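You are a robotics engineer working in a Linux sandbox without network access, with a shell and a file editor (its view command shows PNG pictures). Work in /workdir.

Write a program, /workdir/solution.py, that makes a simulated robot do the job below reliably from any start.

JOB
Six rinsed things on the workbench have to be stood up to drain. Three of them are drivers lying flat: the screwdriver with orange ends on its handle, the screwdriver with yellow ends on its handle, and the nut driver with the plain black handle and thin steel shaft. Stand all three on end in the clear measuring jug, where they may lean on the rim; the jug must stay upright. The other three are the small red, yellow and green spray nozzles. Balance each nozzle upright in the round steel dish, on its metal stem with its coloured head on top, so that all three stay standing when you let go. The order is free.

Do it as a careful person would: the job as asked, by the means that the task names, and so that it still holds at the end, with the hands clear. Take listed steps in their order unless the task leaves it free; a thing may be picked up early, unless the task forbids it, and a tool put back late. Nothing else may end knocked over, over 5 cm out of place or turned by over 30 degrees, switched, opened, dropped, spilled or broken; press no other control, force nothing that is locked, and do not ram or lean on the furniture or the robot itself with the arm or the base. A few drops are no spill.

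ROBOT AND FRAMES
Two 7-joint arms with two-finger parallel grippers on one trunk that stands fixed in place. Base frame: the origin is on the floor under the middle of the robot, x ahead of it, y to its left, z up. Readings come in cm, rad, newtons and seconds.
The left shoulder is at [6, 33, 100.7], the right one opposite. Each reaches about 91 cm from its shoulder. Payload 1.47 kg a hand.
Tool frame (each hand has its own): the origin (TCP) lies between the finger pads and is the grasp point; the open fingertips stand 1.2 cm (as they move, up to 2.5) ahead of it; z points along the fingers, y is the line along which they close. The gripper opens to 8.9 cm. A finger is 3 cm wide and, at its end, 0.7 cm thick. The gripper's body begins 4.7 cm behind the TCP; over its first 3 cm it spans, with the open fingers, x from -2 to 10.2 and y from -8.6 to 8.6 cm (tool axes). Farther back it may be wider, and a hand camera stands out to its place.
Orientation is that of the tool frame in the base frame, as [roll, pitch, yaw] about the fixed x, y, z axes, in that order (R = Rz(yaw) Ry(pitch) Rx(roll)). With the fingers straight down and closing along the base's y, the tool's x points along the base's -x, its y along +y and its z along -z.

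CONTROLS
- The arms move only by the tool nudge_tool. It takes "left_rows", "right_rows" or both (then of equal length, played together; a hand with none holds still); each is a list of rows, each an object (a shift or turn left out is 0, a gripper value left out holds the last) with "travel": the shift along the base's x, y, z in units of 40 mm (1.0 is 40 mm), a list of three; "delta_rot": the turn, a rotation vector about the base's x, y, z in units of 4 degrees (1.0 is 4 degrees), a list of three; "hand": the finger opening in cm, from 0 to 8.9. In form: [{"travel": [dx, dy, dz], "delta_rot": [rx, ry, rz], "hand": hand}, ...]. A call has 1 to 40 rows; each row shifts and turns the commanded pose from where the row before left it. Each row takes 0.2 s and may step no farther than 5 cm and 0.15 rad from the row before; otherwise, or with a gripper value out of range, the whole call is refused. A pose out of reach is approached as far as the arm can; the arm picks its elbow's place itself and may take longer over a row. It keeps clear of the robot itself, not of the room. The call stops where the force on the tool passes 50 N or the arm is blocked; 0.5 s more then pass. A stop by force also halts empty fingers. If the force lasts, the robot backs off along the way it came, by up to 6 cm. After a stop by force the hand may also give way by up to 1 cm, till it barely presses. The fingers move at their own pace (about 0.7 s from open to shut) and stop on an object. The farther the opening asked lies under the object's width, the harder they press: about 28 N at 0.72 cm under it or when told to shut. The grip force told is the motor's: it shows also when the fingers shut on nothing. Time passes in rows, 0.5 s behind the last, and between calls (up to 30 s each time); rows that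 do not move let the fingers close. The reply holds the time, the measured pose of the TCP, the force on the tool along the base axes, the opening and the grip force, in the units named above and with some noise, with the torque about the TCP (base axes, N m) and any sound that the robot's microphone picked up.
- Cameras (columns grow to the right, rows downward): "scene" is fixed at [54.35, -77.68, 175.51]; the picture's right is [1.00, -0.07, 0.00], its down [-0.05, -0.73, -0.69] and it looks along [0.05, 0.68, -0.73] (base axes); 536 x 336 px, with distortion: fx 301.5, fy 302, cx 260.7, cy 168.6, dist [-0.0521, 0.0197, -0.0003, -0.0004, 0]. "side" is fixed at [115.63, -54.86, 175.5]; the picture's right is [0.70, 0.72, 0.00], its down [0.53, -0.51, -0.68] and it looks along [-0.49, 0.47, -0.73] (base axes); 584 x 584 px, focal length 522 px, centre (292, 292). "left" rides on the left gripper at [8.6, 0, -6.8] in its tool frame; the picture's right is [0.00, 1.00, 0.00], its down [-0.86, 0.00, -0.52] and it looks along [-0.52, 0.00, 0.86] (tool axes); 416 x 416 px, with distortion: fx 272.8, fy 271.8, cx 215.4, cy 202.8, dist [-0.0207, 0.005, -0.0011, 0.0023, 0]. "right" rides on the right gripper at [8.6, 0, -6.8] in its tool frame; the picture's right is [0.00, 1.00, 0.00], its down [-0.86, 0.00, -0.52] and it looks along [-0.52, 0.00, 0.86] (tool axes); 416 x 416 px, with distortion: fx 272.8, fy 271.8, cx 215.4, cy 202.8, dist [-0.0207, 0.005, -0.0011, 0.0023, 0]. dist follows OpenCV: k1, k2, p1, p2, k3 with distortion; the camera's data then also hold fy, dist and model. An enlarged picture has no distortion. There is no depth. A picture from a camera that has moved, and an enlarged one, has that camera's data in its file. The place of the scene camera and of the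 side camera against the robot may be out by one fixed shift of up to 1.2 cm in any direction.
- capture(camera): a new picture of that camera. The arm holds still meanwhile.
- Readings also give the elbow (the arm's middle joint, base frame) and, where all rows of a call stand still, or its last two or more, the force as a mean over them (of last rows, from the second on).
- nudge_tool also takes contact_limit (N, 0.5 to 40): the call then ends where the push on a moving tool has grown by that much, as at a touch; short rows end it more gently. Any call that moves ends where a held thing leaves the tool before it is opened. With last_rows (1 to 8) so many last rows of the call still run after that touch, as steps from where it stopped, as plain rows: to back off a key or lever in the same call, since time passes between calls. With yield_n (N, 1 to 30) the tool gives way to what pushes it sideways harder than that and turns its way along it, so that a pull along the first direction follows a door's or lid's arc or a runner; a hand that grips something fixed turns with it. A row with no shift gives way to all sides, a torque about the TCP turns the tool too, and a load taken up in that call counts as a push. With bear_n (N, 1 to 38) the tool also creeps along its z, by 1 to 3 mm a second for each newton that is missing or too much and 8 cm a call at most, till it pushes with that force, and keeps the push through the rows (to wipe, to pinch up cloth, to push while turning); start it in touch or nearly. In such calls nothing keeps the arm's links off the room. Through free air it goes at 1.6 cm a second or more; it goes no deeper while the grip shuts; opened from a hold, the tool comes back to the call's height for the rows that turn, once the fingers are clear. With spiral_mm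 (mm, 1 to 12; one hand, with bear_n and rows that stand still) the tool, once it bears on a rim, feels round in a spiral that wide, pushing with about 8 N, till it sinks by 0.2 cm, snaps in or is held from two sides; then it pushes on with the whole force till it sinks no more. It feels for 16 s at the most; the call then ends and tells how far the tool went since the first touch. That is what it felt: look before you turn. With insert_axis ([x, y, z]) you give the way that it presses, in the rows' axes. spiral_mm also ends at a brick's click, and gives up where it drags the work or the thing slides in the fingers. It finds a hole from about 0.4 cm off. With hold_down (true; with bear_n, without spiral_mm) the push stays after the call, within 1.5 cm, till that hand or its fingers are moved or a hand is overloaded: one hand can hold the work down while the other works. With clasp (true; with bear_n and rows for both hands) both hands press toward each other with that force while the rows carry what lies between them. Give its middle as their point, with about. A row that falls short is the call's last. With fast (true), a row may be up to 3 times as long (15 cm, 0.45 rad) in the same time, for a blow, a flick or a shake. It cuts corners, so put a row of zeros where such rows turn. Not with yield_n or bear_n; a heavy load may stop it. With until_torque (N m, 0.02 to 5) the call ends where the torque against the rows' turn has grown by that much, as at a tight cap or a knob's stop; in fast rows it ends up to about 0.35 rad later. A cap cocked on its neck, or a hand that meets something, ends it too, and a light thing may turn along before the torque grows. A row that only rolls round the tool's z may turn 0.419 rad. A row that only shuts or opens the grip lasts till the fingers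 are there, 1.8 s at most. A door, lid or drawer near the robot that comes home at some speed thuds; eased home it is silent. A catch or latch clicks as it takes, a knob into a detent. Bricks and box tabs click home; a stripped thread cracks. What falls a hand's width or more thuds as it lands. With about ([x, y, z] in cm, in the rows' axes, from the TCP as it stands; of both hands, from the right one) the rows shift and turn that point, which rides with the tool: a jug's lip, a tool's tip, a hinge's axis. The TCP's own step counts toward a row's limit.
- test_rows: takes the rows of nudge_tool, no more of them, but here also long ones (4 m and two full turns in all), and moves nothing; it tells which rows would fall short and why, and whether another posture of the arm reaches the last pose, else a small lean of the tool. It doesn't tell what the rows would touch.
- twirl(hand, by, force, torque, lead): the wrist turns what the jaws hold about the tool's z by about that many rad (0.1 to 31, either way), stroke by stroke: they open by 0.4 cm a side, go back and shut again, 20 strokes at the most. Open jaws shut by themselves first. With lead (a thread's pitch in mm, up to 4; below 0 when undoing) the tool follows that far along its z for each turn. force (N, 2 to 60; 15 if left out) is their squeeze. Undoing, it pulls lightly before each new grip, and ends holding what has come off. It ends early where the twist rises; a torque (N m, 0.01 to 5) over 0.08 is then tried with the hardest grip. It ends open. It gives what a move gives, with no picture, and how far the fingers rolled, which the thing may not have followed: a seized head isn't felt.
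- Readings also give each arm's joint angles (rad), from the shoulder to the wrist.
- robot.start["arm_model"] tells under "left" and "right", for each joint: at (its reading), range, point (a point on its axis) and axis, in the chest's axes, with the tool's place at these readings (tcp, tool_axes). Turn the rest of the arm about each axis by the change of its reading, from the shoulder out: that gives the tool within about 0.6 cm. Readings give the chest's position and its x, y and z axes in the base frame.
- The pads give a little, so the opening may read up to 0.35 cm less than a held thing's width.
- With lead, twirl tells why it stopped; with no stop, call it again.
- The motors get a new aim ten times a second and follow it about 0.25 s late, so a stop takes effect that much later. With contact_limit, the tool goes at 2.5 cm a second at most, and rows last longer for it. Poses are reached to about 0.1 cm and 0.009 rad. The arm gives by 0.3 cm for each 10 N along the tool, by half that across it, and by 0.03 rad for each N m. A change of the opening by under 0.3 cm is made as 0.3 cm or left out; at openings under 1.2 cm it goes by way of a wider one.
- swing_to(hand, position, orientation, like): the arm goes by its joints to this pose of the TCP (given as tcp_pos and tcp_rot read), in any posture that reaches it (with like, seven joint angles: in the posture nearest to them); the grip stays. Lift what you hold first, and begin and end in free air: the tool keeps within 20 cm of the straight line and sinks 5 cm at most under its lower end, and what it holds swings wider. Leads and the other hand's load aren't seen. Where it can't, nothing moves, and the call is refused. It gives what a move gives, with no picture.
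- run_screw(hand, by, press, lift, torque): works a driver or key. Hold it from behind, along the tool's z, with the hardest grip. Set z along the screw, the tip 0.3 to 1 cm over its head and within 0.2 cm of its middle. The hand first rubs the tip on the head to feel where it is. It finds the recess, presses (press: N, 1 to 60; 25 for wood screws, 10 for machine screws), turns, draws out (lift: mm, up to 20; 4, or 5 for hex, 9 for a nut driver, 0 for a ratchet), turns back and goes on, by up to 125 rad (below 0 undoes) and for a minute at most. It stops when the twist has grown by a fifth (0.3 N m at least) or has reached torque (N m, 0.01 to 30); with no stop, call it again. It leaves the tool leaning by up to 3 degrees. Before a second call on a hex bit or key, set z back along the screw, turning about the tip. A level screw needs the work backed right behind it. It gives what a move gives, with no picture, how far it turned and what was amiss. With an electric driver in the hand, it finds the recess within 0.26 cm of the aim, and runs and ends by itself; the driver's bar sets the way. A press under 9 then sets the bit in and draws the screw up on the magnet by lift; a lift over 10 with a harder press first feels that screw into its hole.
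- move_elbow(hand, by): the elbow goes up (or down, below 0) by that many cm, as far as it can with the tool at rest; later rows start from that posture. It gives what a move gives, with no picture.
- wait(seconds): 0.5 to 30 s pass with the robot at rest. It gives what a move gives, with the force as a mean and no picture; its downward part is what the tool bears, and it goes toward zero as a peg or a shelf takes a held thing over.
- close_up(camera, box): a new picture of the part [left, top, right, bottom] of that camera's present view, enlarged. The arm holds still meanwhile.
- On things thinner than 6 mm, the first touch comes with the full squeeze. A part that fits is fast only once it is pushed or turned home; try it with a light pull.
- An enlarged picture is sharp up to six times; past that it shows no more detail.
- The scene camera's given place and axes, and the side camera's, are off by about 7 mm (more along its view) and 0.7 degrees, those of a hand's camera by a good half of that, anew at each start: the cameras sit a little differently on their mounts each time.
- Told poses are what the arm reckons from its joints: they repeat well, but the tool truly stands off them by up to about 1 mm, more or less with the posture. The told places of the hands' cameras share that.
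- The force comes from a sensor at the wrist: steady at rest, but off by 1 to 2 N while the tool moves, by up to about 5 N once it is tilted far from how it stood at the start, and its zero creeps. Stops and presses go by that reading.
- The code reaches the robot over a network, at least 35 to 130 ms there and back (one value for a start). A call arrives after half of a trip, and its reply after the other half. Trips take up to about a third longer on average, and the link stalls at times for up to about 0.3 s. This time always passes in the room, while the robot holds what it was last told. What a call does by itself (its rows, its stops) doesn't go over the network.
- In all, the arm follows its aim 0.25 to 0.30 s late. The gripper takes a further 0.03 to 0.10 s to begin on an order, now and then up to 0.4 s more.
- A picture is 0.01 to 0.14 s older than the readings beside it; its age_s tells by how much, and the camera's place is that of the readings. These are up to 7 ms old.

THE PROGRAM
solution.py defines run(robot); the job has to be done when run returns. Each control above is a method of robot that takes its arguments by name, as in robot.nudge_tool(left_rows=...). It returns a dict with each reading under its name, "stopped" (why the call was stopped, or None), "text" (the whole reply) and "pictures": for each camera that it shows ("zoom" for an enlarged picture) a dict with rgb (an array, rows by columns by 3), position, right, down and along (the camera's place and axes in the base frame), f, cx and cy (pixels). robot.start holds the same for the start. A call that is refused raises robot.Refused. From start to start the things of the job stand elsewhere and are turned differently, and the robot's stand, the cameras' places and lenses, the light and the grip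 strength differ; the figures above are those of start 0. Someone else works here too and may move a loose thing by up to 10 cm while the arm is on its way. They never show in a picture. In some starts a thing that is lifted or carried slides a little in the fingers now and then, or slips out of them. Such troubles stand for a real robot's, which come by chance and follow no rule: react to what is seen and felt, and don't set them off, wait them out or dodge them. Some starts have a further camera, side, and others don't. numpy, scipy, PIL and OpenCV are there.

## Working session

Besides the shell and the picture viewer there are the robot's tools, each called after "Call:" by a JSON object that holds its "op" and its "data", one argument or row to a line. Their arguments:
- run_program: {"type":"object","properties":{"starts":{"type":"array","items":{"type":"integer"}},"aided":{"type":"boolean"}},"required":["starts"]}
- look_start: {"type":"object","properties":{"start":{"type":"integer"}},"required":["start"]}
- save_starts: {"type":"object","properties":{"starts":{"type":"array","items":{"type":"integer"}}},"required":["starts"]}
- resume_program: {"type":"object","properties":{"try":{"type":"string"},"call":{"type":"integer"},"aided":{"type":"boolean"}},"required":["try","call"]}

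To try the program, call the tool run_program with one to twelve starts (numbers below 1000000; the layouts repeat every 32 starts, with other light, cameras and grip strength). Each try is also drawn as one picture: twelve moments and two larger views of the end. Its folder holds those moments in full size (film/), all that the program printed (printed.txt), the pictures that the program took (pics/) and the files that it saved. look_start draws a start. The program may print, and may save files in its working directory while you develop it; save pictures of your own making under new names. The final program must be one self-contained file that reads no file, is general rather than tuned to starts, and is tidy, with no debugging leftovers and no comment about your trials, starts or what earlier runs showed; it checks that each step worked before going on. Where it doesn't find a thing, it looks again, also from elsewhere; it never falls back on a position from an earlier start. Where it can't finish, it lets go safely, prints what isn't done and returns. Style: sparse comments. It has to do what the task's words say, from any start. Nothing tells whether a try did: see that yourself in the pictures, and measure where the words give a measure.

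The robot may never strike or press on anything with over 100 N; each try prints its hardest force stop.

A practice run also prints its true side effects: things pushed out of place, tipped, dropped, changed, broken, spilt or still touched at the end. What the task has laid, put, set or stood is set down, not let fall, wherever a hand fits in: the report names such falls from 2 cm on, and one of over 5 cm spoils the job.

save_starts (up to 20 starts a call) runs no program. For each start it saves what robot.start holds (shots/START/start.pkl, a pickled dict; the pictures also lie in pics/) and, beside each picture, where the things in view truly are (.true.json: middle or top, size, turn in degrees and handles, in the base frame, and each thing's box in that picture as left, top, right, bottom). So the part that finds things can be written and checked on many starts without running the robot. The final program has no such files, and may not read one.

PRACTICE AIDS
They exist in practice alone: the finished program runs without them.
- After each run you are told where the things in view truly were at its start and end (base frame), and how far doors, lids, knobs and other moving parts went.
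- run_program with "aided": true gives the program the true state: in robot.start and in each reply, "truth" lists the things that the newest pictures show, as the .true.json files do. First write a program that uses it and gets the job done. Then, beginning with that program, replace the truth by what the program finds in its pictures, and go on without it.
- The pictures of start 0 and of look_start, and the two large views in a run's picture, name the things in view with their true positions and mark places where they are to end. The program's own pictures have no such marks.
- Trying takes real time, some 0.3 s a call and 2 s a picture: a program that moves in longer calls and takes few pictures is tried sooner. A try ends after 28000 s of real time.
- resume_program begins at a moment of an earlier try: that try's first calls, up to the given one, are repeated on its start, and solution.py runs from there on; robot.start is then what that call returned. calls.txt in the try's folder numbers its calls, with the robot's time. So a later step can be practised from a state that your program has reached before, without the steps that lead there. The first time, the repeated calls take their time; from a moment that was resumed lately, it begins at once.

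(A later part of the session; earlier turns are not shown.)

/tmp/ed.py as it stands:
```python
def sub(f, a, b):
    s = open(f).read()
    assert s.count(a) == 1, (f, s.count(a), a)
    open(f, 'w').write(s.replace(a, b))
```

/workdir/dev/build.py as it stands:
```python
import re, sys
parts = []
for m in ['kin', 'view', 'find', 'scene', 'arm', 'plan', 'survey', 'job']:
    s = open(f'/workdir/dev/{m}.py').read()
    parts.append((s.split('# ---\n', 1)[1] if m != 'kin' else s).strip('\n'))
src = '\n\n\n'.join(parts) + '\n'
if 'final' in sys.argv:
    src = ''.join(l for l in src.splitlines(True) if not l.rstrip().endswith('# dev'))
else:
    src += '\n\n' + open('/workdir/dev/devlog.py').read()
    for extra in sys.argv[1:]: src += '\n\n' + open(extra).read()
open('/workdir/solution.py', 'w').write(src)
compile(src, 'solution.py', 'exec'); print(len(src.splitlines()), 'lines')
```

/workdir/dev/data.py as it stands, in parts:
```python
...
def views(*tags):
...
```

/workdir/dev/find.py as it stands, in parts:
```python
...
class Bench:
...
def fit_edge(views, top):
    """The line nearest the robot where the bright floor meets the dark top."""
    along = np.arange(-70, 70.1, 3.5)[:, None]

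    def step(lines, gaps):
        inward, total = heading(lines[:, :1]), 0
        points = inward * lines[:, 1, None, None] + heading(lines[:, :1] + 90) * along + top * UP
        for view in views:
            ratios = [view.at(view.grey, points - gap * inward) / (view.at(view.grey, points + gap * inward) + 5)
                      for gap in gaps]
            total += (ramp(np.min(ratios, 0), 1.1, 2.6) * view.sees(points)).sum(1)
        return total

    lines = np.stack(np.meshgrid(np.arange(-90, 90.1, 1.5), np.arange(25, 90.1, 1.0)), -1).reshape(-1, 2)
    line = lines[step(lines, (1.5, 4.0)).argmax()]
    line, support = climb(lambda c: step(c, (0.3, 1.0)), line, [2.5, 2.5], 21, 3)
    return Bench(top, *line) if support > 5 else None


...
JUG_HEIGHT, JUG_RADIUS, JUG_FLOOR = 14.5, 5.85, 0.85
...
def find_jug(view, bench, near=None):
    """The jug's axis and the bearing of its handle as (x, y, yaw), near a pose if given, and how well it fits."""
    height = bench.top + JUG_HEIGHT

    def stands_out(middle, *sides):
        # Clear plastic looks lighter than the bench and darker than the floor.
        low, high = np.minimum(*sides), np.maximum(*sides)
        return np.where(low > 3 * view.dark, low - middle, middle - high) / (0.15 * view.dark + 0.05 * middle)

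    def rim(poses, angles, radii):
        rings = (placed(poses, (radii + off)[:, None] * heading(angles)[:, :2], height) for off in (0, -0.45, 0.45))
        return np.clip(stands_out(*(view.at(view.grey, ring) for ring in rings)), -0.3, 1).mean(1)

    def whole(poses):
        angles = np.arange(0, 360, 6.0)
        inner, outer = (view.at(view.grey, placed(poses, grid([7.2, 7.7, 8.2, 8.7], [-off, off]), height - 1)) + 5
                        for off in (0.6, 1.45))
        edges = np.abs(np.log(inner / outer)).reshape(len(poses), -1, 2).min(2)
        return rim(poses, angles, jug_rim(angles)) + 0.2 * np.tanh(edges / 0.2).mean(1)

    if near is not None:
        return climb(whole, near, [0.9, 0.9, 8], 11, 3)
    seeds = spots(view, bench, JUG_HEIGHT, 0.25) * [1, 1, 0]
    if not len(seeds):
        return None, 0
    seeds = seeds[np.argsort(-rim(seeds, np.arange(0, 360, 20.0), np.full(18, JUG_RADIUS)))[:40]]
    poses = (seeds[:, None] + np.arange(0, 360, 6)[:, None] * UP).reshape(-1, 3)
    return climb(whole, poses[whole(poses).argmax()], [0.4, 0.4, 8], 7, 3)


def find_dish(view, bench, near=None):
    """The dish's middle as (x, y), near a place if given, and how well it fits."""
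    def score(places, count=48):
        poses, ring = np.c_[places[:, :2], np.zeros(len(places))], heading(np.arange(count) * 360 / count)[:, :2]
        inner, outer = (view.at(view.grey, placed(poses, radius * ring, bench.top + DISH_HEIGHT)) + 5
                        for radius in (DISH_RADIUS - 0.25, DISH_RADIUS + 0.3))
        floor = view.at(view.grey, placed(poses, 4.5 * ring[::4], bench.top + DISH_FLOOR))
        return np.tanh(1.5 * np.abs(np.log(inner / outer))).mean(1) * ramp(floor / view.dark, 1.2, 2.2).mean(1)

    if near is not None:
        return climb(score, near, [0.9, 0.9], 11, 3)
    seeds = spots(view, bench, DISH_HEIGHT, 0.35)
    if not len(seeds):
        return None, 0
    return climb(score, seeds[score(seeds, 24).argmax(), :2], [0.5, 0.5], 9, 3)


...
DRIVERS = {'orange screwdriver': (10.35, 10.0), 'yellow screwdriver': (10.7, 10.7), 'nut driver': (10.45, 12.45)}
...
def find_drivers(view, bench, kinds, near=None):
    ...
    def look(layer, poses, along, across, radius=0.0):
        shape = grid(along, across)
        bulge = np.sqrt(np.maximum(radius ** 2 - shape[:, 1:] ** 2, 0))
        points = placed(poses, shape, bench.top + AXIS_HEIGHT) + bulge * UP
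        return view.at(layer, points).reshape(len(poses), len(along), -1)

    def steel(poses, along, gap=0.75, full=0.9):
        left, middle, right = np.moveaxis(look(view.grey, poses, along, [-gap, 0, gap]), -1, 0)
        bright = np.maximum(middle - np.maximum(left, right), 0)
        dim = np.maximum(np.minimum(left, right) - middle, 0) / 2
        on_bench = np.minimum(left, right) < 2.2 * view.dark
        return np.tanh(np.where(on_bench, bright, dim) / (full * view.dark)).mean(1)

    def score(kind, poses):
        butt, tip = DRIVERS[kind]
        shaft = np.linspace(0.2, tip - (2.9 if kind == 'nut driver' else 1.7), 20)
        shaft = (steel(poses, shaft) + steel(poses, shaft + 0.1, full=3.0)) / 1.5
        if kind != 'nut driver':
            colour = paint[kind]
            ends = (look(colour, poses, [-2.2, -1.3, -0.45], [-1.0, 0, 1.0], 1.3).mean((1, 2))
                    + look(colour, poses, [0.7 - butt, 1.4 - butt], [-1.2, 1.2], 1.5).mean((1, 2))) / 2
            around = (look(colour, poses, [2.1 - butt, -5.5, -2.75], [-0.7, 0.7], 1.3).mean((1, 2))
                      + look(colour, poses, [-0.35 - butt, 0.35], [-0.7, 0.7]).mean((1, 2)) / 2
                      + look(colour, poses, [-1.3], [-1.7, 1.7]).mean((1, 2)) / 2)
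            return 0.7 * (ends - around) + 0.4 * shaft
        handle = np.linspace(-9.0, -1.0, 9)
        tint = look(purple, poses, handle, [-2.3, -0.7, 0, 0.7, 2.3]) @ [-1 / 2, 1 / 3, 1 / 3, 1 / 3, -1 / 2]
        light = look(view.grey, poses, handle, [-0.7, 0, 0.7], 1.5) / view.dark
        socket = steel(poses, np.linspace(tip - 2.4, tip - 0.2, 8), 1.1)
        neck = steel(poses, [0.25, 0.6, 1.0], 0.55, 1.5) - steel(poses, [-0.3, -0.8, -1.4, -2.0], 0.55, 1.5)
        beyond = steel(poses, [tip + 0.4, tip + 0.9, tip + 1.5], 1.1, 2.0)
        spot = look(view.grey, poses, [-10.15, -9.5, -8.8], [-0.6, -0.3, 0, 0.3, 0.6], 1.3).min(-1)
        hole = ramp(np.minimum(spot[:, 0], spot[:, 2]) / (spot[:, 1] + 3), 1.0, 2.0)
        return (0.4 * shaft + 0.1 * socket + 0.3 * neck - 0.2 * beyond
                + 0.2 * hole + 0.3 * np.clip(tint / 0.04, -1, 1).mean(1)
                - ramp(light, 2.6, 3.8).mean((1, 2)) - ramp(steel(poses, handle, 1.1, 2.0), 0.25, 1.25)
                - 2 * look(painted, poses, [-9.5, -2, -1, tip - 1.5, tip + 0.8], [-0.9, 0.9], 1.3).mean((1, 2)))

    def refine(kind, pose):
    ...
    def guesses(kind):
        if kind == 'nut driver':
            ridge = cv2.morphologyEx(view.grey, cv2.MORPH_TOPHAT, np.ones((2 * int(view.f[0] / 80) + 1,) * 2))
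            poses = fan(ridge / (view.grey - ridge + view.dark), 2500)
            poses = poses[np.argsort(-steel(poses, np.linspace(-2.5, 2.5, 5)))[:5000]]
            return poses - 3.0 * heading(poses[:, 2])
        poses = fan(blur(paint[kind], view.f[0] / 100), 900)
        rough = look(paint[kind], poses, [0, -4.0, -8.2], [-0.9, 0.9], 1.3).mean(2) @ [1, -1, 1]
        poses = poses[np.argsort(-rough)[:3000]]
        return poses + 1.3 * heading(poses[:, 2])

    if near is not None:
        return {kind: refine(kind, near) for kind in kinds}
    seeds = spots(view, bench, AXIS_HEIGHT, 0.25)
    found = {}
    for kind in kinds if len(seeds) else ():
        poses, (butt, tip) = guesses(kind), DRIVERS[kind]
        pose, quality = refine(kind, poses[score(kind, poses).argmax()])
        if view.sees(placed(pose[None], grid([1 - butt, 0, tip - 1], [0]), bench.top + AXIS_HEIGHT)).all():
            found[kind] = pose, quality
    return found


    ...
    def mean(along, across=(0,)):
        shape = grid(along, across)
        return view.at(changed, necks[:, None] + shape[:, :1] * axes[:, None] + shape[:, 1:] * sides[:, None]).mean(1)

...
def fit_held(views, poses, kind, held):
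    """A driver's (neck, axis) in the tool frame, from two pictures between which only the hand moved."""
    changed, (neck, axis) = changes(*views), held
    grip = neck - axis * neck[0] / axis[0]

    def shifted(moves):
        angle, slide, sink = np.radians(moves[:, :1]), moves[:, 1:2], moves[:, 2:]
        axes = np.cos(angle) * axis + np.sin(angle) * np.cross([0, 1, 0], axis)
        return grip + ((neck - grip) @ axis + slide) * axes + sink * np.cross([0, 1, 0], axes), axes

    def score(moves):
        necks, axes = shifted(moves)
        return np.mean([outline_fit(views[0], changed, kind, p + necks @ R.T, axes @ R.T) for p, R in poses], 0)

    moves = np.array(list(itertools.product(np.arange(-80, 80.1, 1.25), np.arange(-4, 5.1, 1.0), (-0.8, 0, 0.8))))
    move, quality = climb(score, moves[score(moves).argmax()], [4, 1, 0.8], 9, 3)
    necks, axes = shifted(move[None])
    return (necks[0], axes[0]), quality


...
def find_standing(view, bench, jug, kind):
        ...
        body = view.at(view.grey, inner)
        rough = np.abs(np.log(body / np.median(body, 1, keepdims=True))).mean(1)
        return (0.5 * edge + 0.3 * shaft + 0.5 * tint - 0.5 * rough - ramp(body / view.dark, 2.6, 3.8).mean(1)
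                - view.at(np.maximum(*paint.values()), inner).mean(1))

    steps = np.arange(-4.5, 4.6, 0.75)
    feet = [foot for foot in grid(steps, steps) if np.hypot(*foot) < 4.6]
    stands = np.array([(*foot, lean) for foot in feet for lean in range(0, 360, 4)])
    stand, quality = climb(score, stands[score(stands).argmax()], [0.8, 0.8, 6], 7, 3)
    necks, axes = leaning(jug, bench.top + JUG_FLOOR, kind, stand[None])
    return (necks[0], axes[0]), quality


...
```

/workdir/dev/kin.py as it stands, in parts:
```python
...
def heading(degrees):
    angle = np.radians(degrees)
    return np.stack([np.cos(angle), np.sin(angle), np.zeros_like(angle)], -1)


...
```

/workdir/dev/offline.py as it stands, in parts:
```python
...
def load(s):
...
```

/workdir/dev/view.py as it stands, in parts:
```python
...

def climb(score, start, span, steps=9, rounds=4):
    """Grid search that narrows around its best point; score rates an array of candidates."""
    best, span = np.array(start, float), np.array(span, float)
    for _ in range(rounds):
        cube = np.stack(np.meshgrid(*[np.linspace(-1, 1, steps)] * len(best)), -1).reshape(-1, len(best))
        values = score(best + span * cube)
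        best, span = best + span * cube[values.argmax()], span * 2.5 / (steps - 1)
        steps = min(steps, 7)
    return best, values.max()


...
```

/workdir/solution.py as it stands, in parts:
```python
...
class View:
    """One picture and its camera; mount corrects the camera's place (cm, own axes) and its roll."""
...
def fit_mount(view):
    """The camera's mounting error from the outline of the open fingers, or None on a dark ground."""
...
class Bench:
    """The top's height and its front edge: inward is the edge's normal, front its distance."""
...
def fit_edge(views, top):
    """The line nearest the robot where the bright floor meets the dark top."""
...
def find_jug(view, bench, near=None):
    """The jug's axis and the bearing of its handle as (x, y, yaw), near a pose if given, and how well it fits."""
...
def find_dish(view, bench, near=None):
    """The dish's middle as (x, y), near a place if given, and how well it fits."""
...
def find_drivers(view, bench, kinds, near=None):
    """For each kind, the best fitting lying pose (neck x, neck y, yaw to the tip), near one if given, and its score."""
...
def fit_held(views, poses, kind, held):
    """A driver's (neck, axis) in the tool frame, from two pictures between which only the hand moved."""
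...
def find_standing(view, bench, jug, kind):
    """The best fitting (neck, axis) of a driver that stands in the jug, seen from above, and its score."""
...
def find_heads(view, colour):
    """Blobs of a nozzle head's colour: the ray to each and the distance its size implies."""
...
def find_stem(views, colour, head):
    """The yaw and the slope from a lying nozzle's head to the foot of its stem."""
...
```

```bash
cd /workdir/dev; ls -la --time-style=full-iso ../runs/022_*/solution.py | awk '{print $7,$9}' | cut -c1-60 | tr '\n' ' '; cat > /tmp/e3.py <<'EOF'
import sys; sys.path.insert(0,'/tmp')
from ed import sub
sub('view.py','''def climb(score, start, span, steps=9, rounds=4):
''','''def ranked(score, candidates):
    """The candidates, best first; score rates an array of them and is given a few at a time to save memory."""
    parts = np.array_split(candidates, len(candidates) // 1500 + 1)
    return candidates[np.argsort(-np.concatenate([score(part) for part in parts]), kind='stable')]


def climb(score, start, span, steps=9, rounds=4):
''')
sub('view.py','''    """Grid search that narrows around its best point; score rates an array of candidates."""
''','''    """Grid search that narrows around its best point; returns that point and its score."""
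''')
sub('view.py','''        values = score(best + span * cube)
        best, span = best + span * cube[values.argmax()], span * 2.5 / (steps - 1)
        steps = min(steps, 7)
    return best, values.max()
''','''        best, span = ranked(score, best + span * cube)[0], span * 2.5 / (steps - 1)
        steps = min(steps, 7)
    return best, score(best[None])[0]
''')
f='find.py'
sub(f,'''    line = lines[step(lines, (1.5, 4.0)).argmax()]
''','''    line = ranked(lambda c: step(c, (1.5, 4.0)), lines)[0]
''')
sub(f,'''    seeds = seeds[np.argsort(-rim(seeds, np.arange(0, 360, 20.0), np.full(18, JUG_RADIUS)))[:40]]
''','''    seeds = ranked(lambda c: rim(c, np.arange(0, 360, 20.0), np.full(18, JUG_RADIUS)), seeds)[:40]
''')
sub(f,"climb(whole, poses[whole(poses).argmax()],","climb(whole, ranked(whole, poses)[0],")
sub(f,"climb(score, seeds[score(seeds, 24).argmax(), :2],","climb(score, ranked(lambda c: score(c, 24), seeds)[0, :2],")
sub(f,'''            poses = poses[np.argsort(-steel(poses, np.linspace(-2.5, 2.5, 5)))[:5000]]
''','''            poses = ranked(lambda c: steel(c, np.linspace(-2.5, 2.5, 5)), poses)[:5000]
''')
sub(f,'''        rough = look(paint[kind], poses, [0, -4.0, -8.2], [-0.9, 0.9], 1.3).mean(2) @ [1, -1, 1]
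        poses = poses[np.argsort(-rough)[:3000]]
        return poses + 1.3 * heading(poses[:, 2])
''','''        poses = ranked(lambda c: look(paint[kind], c, [0, -4.0, -8.2], [-0.9, 0.9], 1.3).mean(2) @ [1, -1, 1], poses)
        return (poses + 1.3 * heading(poses[:, 2]))[:3000]
''')
sub(f,'''        poses, (butt, tip) = guesses(kind), DRIVERS[kind]
        pose, quality = refine(kind, poses[score(kind, poses).argmax()])
''','''        butt, tip = DRIVERS[kind]
        pose, quality = refine(kind, ranked(lambda c: score(kind, c), guesses(kind))[0])
''')
sub(f,"climb(score, moves[score(moves).argmax()],","climb(score, ranked(score, moves)[0],")
sub(f,"climb(score, stands[score(stands).argmax()],","climb(score, ranked(score, stands)[0],")
EOF
mkdir -p /tmp/old && cp kin.py view.py find.py /tmp/old/; python /tmp/e3.py; grep -n "argmax\|argsort" view.py find.py; python /tmp/t_mem.py
```

```text
16:55:57.233344564 ../runs/022_start102/solution.py 16:58:25.204761805 ../runs/022_start123/solution.py 16:55:57.761887148 ../runs/022_start124/solution.py 16:57:12.589538164 ../runs/022_start125/solution.py 16:58:22.946124359 ../runs/022_start126/solution.py 16:58:13.618188329 ../runs/022_start127/solution.py 16:57:12.467192367 ../runs/022_start128/solution.py 16:58:21.948141082 ../runs/022_start129/solution.py 16:57:01.282563043 ../runs/022_start132/solution.py 16:55:54.245179376 ../runs/022_start133/solution.py 16:55:57.417810415 ../runs/022_start98/solution.py 16:57:11.344129179 ../runs/022_start99/solution.py view.py:14:    return candidates[np.argsort(-np.concatenate([score(part) for part in parts]), kind='stable')]
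find.py:201:        best = seeds[np.argsort(-view.at(strength, seeds))[:count]] * [1, 1, 0]
mount peak 8 MB rss 128 0.3s
edge peak 9 MB rss 132 3.1s
top peak 26 MB rss 154 1.0s
orange screwdriver peak 15 MB rss 154 0.5s
yellow screwdriver peak 15 MB rss 154 0.5s
nut driver peak 19 MB rss 154 1.8s
jug peak 10 MB rss 154 0.4s
dish peak 5 MB rss 154 0.2s
orange screwdriver peak 16 MB rss 154 0.4s
yellow screwdriver peak 16 MB rss 154 0.4s
nut driver peak 19 MB rss 154 1.5s
jug peak 10 MB rss 154 0.4s
dish peak 5 MB rss 154 0.2s
orange screwdriver peak 16 MB rss 154 0.5s
yellow screwdriver peak 16 MB rss 154 0.5s
nut driver peak 19 MB rss 154 1.7s
jug peak 10 MB rss 154 0.4s
dish peak 5 MB rss 154 0.2s
standing peak 10 MB rss 154 0.5s
standing peak 10 MB rss 154 0.5s
held peak 7 MB rss 154 0.3s
record peak 22 MB rss 154 15.8s
order peak 4 MB rss 154 24.1s
```

```bash
cd /workdir/dev; python build.py; cat > /tmp/t_same.py <<'EOF'
import importlib.util, pickle, numpy as np, sys
def mod(p,n):
    s=importlib.util.spec_from_file_location(n,p); m=importlib.util.module_from_spec(s); s.loader.exec_module(m); return m
A=mod('/workdir/runs/021_start120/solution.py','A'); B=mod('/workdir/solution.py','B')
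P=pickle.load(open('/workdir/runs/021_start120/views.pkl','rb'))
def flat(x):
    if x is None: return [0]
    if isinstance(x,dict): return sum((flat(v) for v in x.values()),[])
    if isinstance(x,(list,tuple)): return sum((flat(v) for v in x),[])
    return list(np.ravel(x))
worst={}
def cmp(name,f):
    a,b=flat(f(A)),flat(f(B)); d=np.abs(np.array(a)-b).max() if len(a)==len(b) and a else (0 if a==b else 99); worst[name]=max(worst.get(name,0),d)
for i,p in enumerate(P):
    V=lambda m,p=p:m.View(p['pic'],p['mount']); Bn=lambda m:m.Bench(86,0,58)
    for n in A.NOZZLES: cmp('heads',lambda m:m.find_heads(V(m),n))
    if i<2: cmp('mount',lambda m:m.fit_mount(m.View(p['pic']))); cmp('edge',lambda m:(lambda b:b and (b.front,b.inward))(m.fit_edge([V(m)],86)))
    if i%6==0:
        cmp('drivers',lambda m:m.find_drivers(V(m),Bn(m),list(m.DRIVERS))); cmp('jug',lambda m:m.find_jug(V(m),Bn(m))); cmp('dish',lambda m:m.find_dish(V(m),Bn(m)))
    if p['tag']=='locate jug':
        for k in A.DRIVERS: cmp('standing',lambda m:m.find_standing(V(m),Bn(m),np.array([76.8,2.6,175]),k))
    if 'holder' in p and 'holder' in P[i-1] and P[i]['n']-P[i-1]['n']<6:
        cmp('held',lambda m:m.fit_held([V(m,P[i-1]),V(m)],[P[i-1]['holder'],p['holder']],p['load'],p['held']))
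    if p['tag']=='locate red nozzle': cmp('stem',lambda m:m.find_stem([V(m)],'red nozzle',np.array([70,-28,87.1])))
print(worst)
EOF
python /tmp/t_same.py
```

```text
1757 lines
{'heads': 0, 'mount': 0, 'edge': 0, 'drivers': 0, 'jug': 0, 'dish': 0, 'standing': 0, 'held': 0, 'stem': 0}
```

```bash
cd /workdir; for r in runs/022_*; do echo $r $(grep -c 'low path' $r/log.txt) high $(grep -c 'HIGH PATH' $r/log.txt) short $(grep -c SHORT $r/log.txt) turn $(grep -c '== turn' $r/log.txt); done; awk '/== take red nozzle/{on=1} on' runs/022_start125/log.txt | grep -E 'TROUBLE|== (take|turn)|turn plan|TRUE|shift|touch| nozzle [a-z]* nozzle|stem' | sed -E 's/ q \[.*//; s/ +/ /g; s/ nozzle//g' | cut -c1-110
```

```text
runs/022_start102 6 high 0 short 2 turn 0
runs/022_start123 6 high 0 short 0 turn 0
runs/022_start124 6 high 0 short 0 turn 0
runs/022_start125 13 high 0 short 1 turn 6
runs/022_start126 6 high 0 short 0 turn 0
runs/022_start127 6 high 0 short 2 turn 0
runs/022_start128 6 high 0 short 2 turn 0
runs/022_start129 0 high 0 short 0 turn 0
runs/022_start132 5 high 1 short 0 turn 0
runs/022_start133 6 high 0 short 2 turn 0
runs/022_start98 6 high 0 short 1 turn 0
runs/022_start99 6 high 0 short 0 turn 0
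 467.6 #189 == take red [ 53.23 -54.43 89.16] [ 0.34 -0.15 -0.93]
 473.8 #193 shift [0.1 0. 0. ]
 481.1 #196 TRUE spray [ 53.7 -54.5 87.6] 131.0 1
 489.2 #198 TRUE spray [ 62.4 -15.9 88.3] -165.0 73
 489.2 #198 TROUBLE red it slipped out of the fingers
 492.0 #199 TRUE spray [ 62.3 -16. 88.3] -172.0 73
 547.7 #234 stem -34.5 15.08
 547.7 #234 red 1.43 [ 0.79 -0.54 -0.29]
 547.7 #234 == take red [ 61.15 -15.45 90.39] [ 0.39 -0.27 -0.88]
 563.3 #238 shift [0.13 0.1 0. ]
 579.4 #243 TRUE spray [ 64.9 -15.2 88.3] 172.0 74
 579.4 #243 TROUBLE red it slipped out of the fingers
 592.6 #254 stem 74.13 9.58
 592.6 #254 red 1.5 [ 0.26 0.92 -0.29]
 592.6 #254 == take red [ 64.34 -16.5 90.39] [ 0.13 0.45 -0.88]
 604.8 #258 shift [ 0.05 -0.69 0. ]
 611.9 #261 TRUE spray [ 65.1 -15.2 88.3] 170.0 73
 619.8 #263 TRUE spray [ 60.5 -17.7 88.3] -100.0 73
 619.8 #263 TROUBLE red it slipped out of the fingers
 622.6 #264 TRUE spray [ 60.5 -17.8 88.3] -100.0 74
 635.1 #274 yellow 2.57 [-0. -0. -1.]
 635.1 #274 == take yellow [ 74.79 -38.3 89.2 ] [ 0.47 -0.21 -0.86]
 647.6 #279 shift [ 0.09 -0. 0. ]
 654.9 #282 TRUE spray [ 75.5 -38.5 87.6] -87.0 2
 672.8 #290 touch True [ 0.01 -0.03 0.05]
 673.8 #291 TRUE spray [ 62.7 -18.4 88.9] -76.0 0
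 688.8 #303 yellow 2.61 [-0. -0. -1.]
 695.8 #309 green 2.7 [-0. -0. -1.]
 695.8 #309 == take green [ 59.16 -44.71 89.16] [ 0.37 -0.08 -0.93]
 704.0 #313 shift [ 0.04 -0.03 0. ]
 711.3 #316 TRUE spray [ 59.7 -44.7 87.6] 37.0 2
 717.1 #318 TRUE spray [ 68.7 -33.1 87.5] -150.0 180
 717.1 #318 TROUBLE green it slipped out of the fingers
 732.2 #329 yellow 2.56 [-0. -0. -1.]
 738.2 #335 green 0.68 [0. 0. 1.]
 738.2 #335 == turn green
 738.2 #335 turn plan turning_move [ 68.15 -29.82 88.72] [-0.21 -0.36 -0.91]
 738.2 #335 == take green [ 67.69 -33.63 89.84] [ 0.66 0.38 -0.64]
 749.0 #339 shift [-0.01 -0.15 0. ]
 756.3 #342 TRUE spray [ 68.7 -33.2 87.6] -150.0 179
 764.3 #344 TROUBLE green it slipped out of the fingers
 767.1 #345 TRUE spray [ 67.9 -30.2 86.9] 18.0 73
 779.5 #355 yellow 2.55 [-0. -0. -1.]
 786.1 #361 stem 60.63 24.5
 786.1 #361 green 1.24 [ 0.47 0.83 -0.29]
 786.1 #361 == take green [ 67.11 -31.34 88.99] [ 0.23 0.41 -0.88]
 797.8 #365 shift [0.37 0.22 0. ]
 804.6 #368 TRUE spray [ 68. -30.2 86.9] 19.0 72
 829.5 #377 touch True [ 0.02 -0.06 0.06]
 830.5 #378 TRUE spray [ 59.3 -13. 88.9] -103.0 0
 846.0 #390 green 2.65 [-0. -0. -1.]
 846.0 #390 yellow 2.56 [-0. -0. -1.]
 851.8 #396 stem -6.62 13.0
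 851.8 #396 red 1.31 [ 0.95 -0.11 -0.29]
 851.8 #396 == take red [ 59.15 -17.79 90.39] [ 0.47 -0.05 -0.88]
 861.7 #400 shift [-0.32 -0.1 0. ]
 868.7 #403 TRUE spray [ 60.5 -18. 88.3] -100.0 73
 880.1 #405 TRUE spray [ 63.6 -18.9 88.3] -101.0 73
 891.9 #412 touch True [0.02 0.04 0.54]
 892.9 #413 TRUE spray [ 62.7 -14. 88.9] 62.0 0
 919.4 #430 red 2.79 [-0. -0. -1.]
 919.4 #430 green 2.67 [-0. -0. -1.]
 919.4 #430 stem 148.5 11.33
 919.4 #430 yellow 1.5 [-0.82 0.5 -0.29]
 928.5 #439 red 2.77 [-0. -0. -1.]
 928.5 #439 green 2.64 [-0. -0. -1.]
 934.2 #445 yellow 0.31 [0. 0. 1.]
 934.2 #445 == turn yellow
 934.2 #445 turn plan turning_move [ 64.55 -29.57 90.23] [ 0. 0. -1.]
 934.2 #445 == take yellow [ 64.81 -20.19 90.98] [ 0. 0. -1.]
 941.6 #449 shift [-0.97 0.48 0. ]
 941.6 #449 TROUBLE yellow the yellow was not where it had been
 955.5 #460 red 2.73 [-0. -0. -1.]
 955.5 #460 green 2.61 [-0. -0. -1.]
 962.8 #466 stem 153.0 16.67
 962.8 #466 yellow 1.32 [-0.85 0.43 -0.29]
 962.8 #466 == turn yellow
 962.8 #466 turn plan turning_move [ 66.55 -28.42 88.76] [-0. -0.14 -0.99]
 962.8 #466 == take yellow [ 63.27 -18.75 90.16] [ 0.11 -0.08 -0.99]
 975.0 #470 shift [ 0. 0. 10.]
 975.0 #470 TROUBLE yellow the yellow was not where it had been
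 990.7 #481 red 2.78 [-0. -0. -1.]
 990.7 #481 green 2.63 [-0. -0. -1.]
 996.4 #487 yellow 0.21 [0. 0. 1.]
 996.4 #487 == turn yellow
 996.4 #487 turn plan turning_move [ 64.55 -29.57 90.23] [ 0. 0. -1.]
 996.4 #487 == take yellow [ 64.76 -20.13 90.98] [ 0. 0. -1.]
1005.2 #491 shift [-0.88 0.31 0. ]
1005.2 #491 TROUBLE yellow the yellow was not where it had been
1019.6 #502 red 2.77 [-0. -0. -1.]
1019.6 #502 green 2.68 [-0. -0. -1.]
1026.3 #508 stem 153.0 16.75
1026.3 #508 yellow 1.26 [-0.85 0.43 -0.29]
1026.3 #508 == turn yellow
1026.3 #508 turn plan turning_move [ 66.55 -28.42 88.76] [-0. -0.14 -0.99]
1026.3 #508 == take yellow [ 63.31 -18.76 90.16] [ 0.11 -0.08 -0.99]
1037.8 #512 shift [ 0. 0. 10.]
1037.8 #512 TROUBLE yellow the yellow was not where it had been
1054.2 #523 red 2.8 [-0. -0. -1.]
1054.2 #523 green 2.64 [-0. -0. -1.]
1060.1 #529 stem 153.0 16.17
1060.1 #529 yellow 1.23 [-0.85 0.43 -0.29]
1060.1 #529 == turn yellow
1060.1 #529 turn plan turning_move [ 66.55 -28.42 88.76] [-0. -0.14 -0.99]
1060.1 #529 == take yellow [ 63.28 -18.76 90.16] [ 0.11 -0.08 -0.99]
1071.4 #533 shift [ 0. 0. 10.]
1078.3 #536 TRUE spray [ 63.5 -18.9 88.3] -109.0 77
1094.0 #542 touch True [-0.01 0.01 0.04]
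1095.0 #543 TRUE spray [ 66.5 -28.6 86.9] -159.0 73
1106.7 #552 stem 86.38 32.17
1106.7 #552 yellow 1.25 [ 0.06 0.95 -0.29]
1106.7 #552 == take yellow [ 66.32 -29.91 88.99] [ 0.03 0.47 -0.88]
1115.2 #556 shift [0.18 0.3 0. ]
1122.3 #559 TRUE spray [ 66.4 -28.5 87. ] -164.0 75
1142.8 #567 touch True [ 0.06 -0.02 -0.08]
1143.8 #568 TRUE spray [ 61.2 -19.1 89. ] -58.0 1
1144.9 #569 TRUE spray [ 61.2 -19.1 88.9] -58.0 0
1175.5 #586 red 2.77 [-0. -0. -1.]
1175.5 #586 green 2.7 [-0. -0. -1.]
1175.5 #586 yellow 2.67 [-0. -0. -1.]
```

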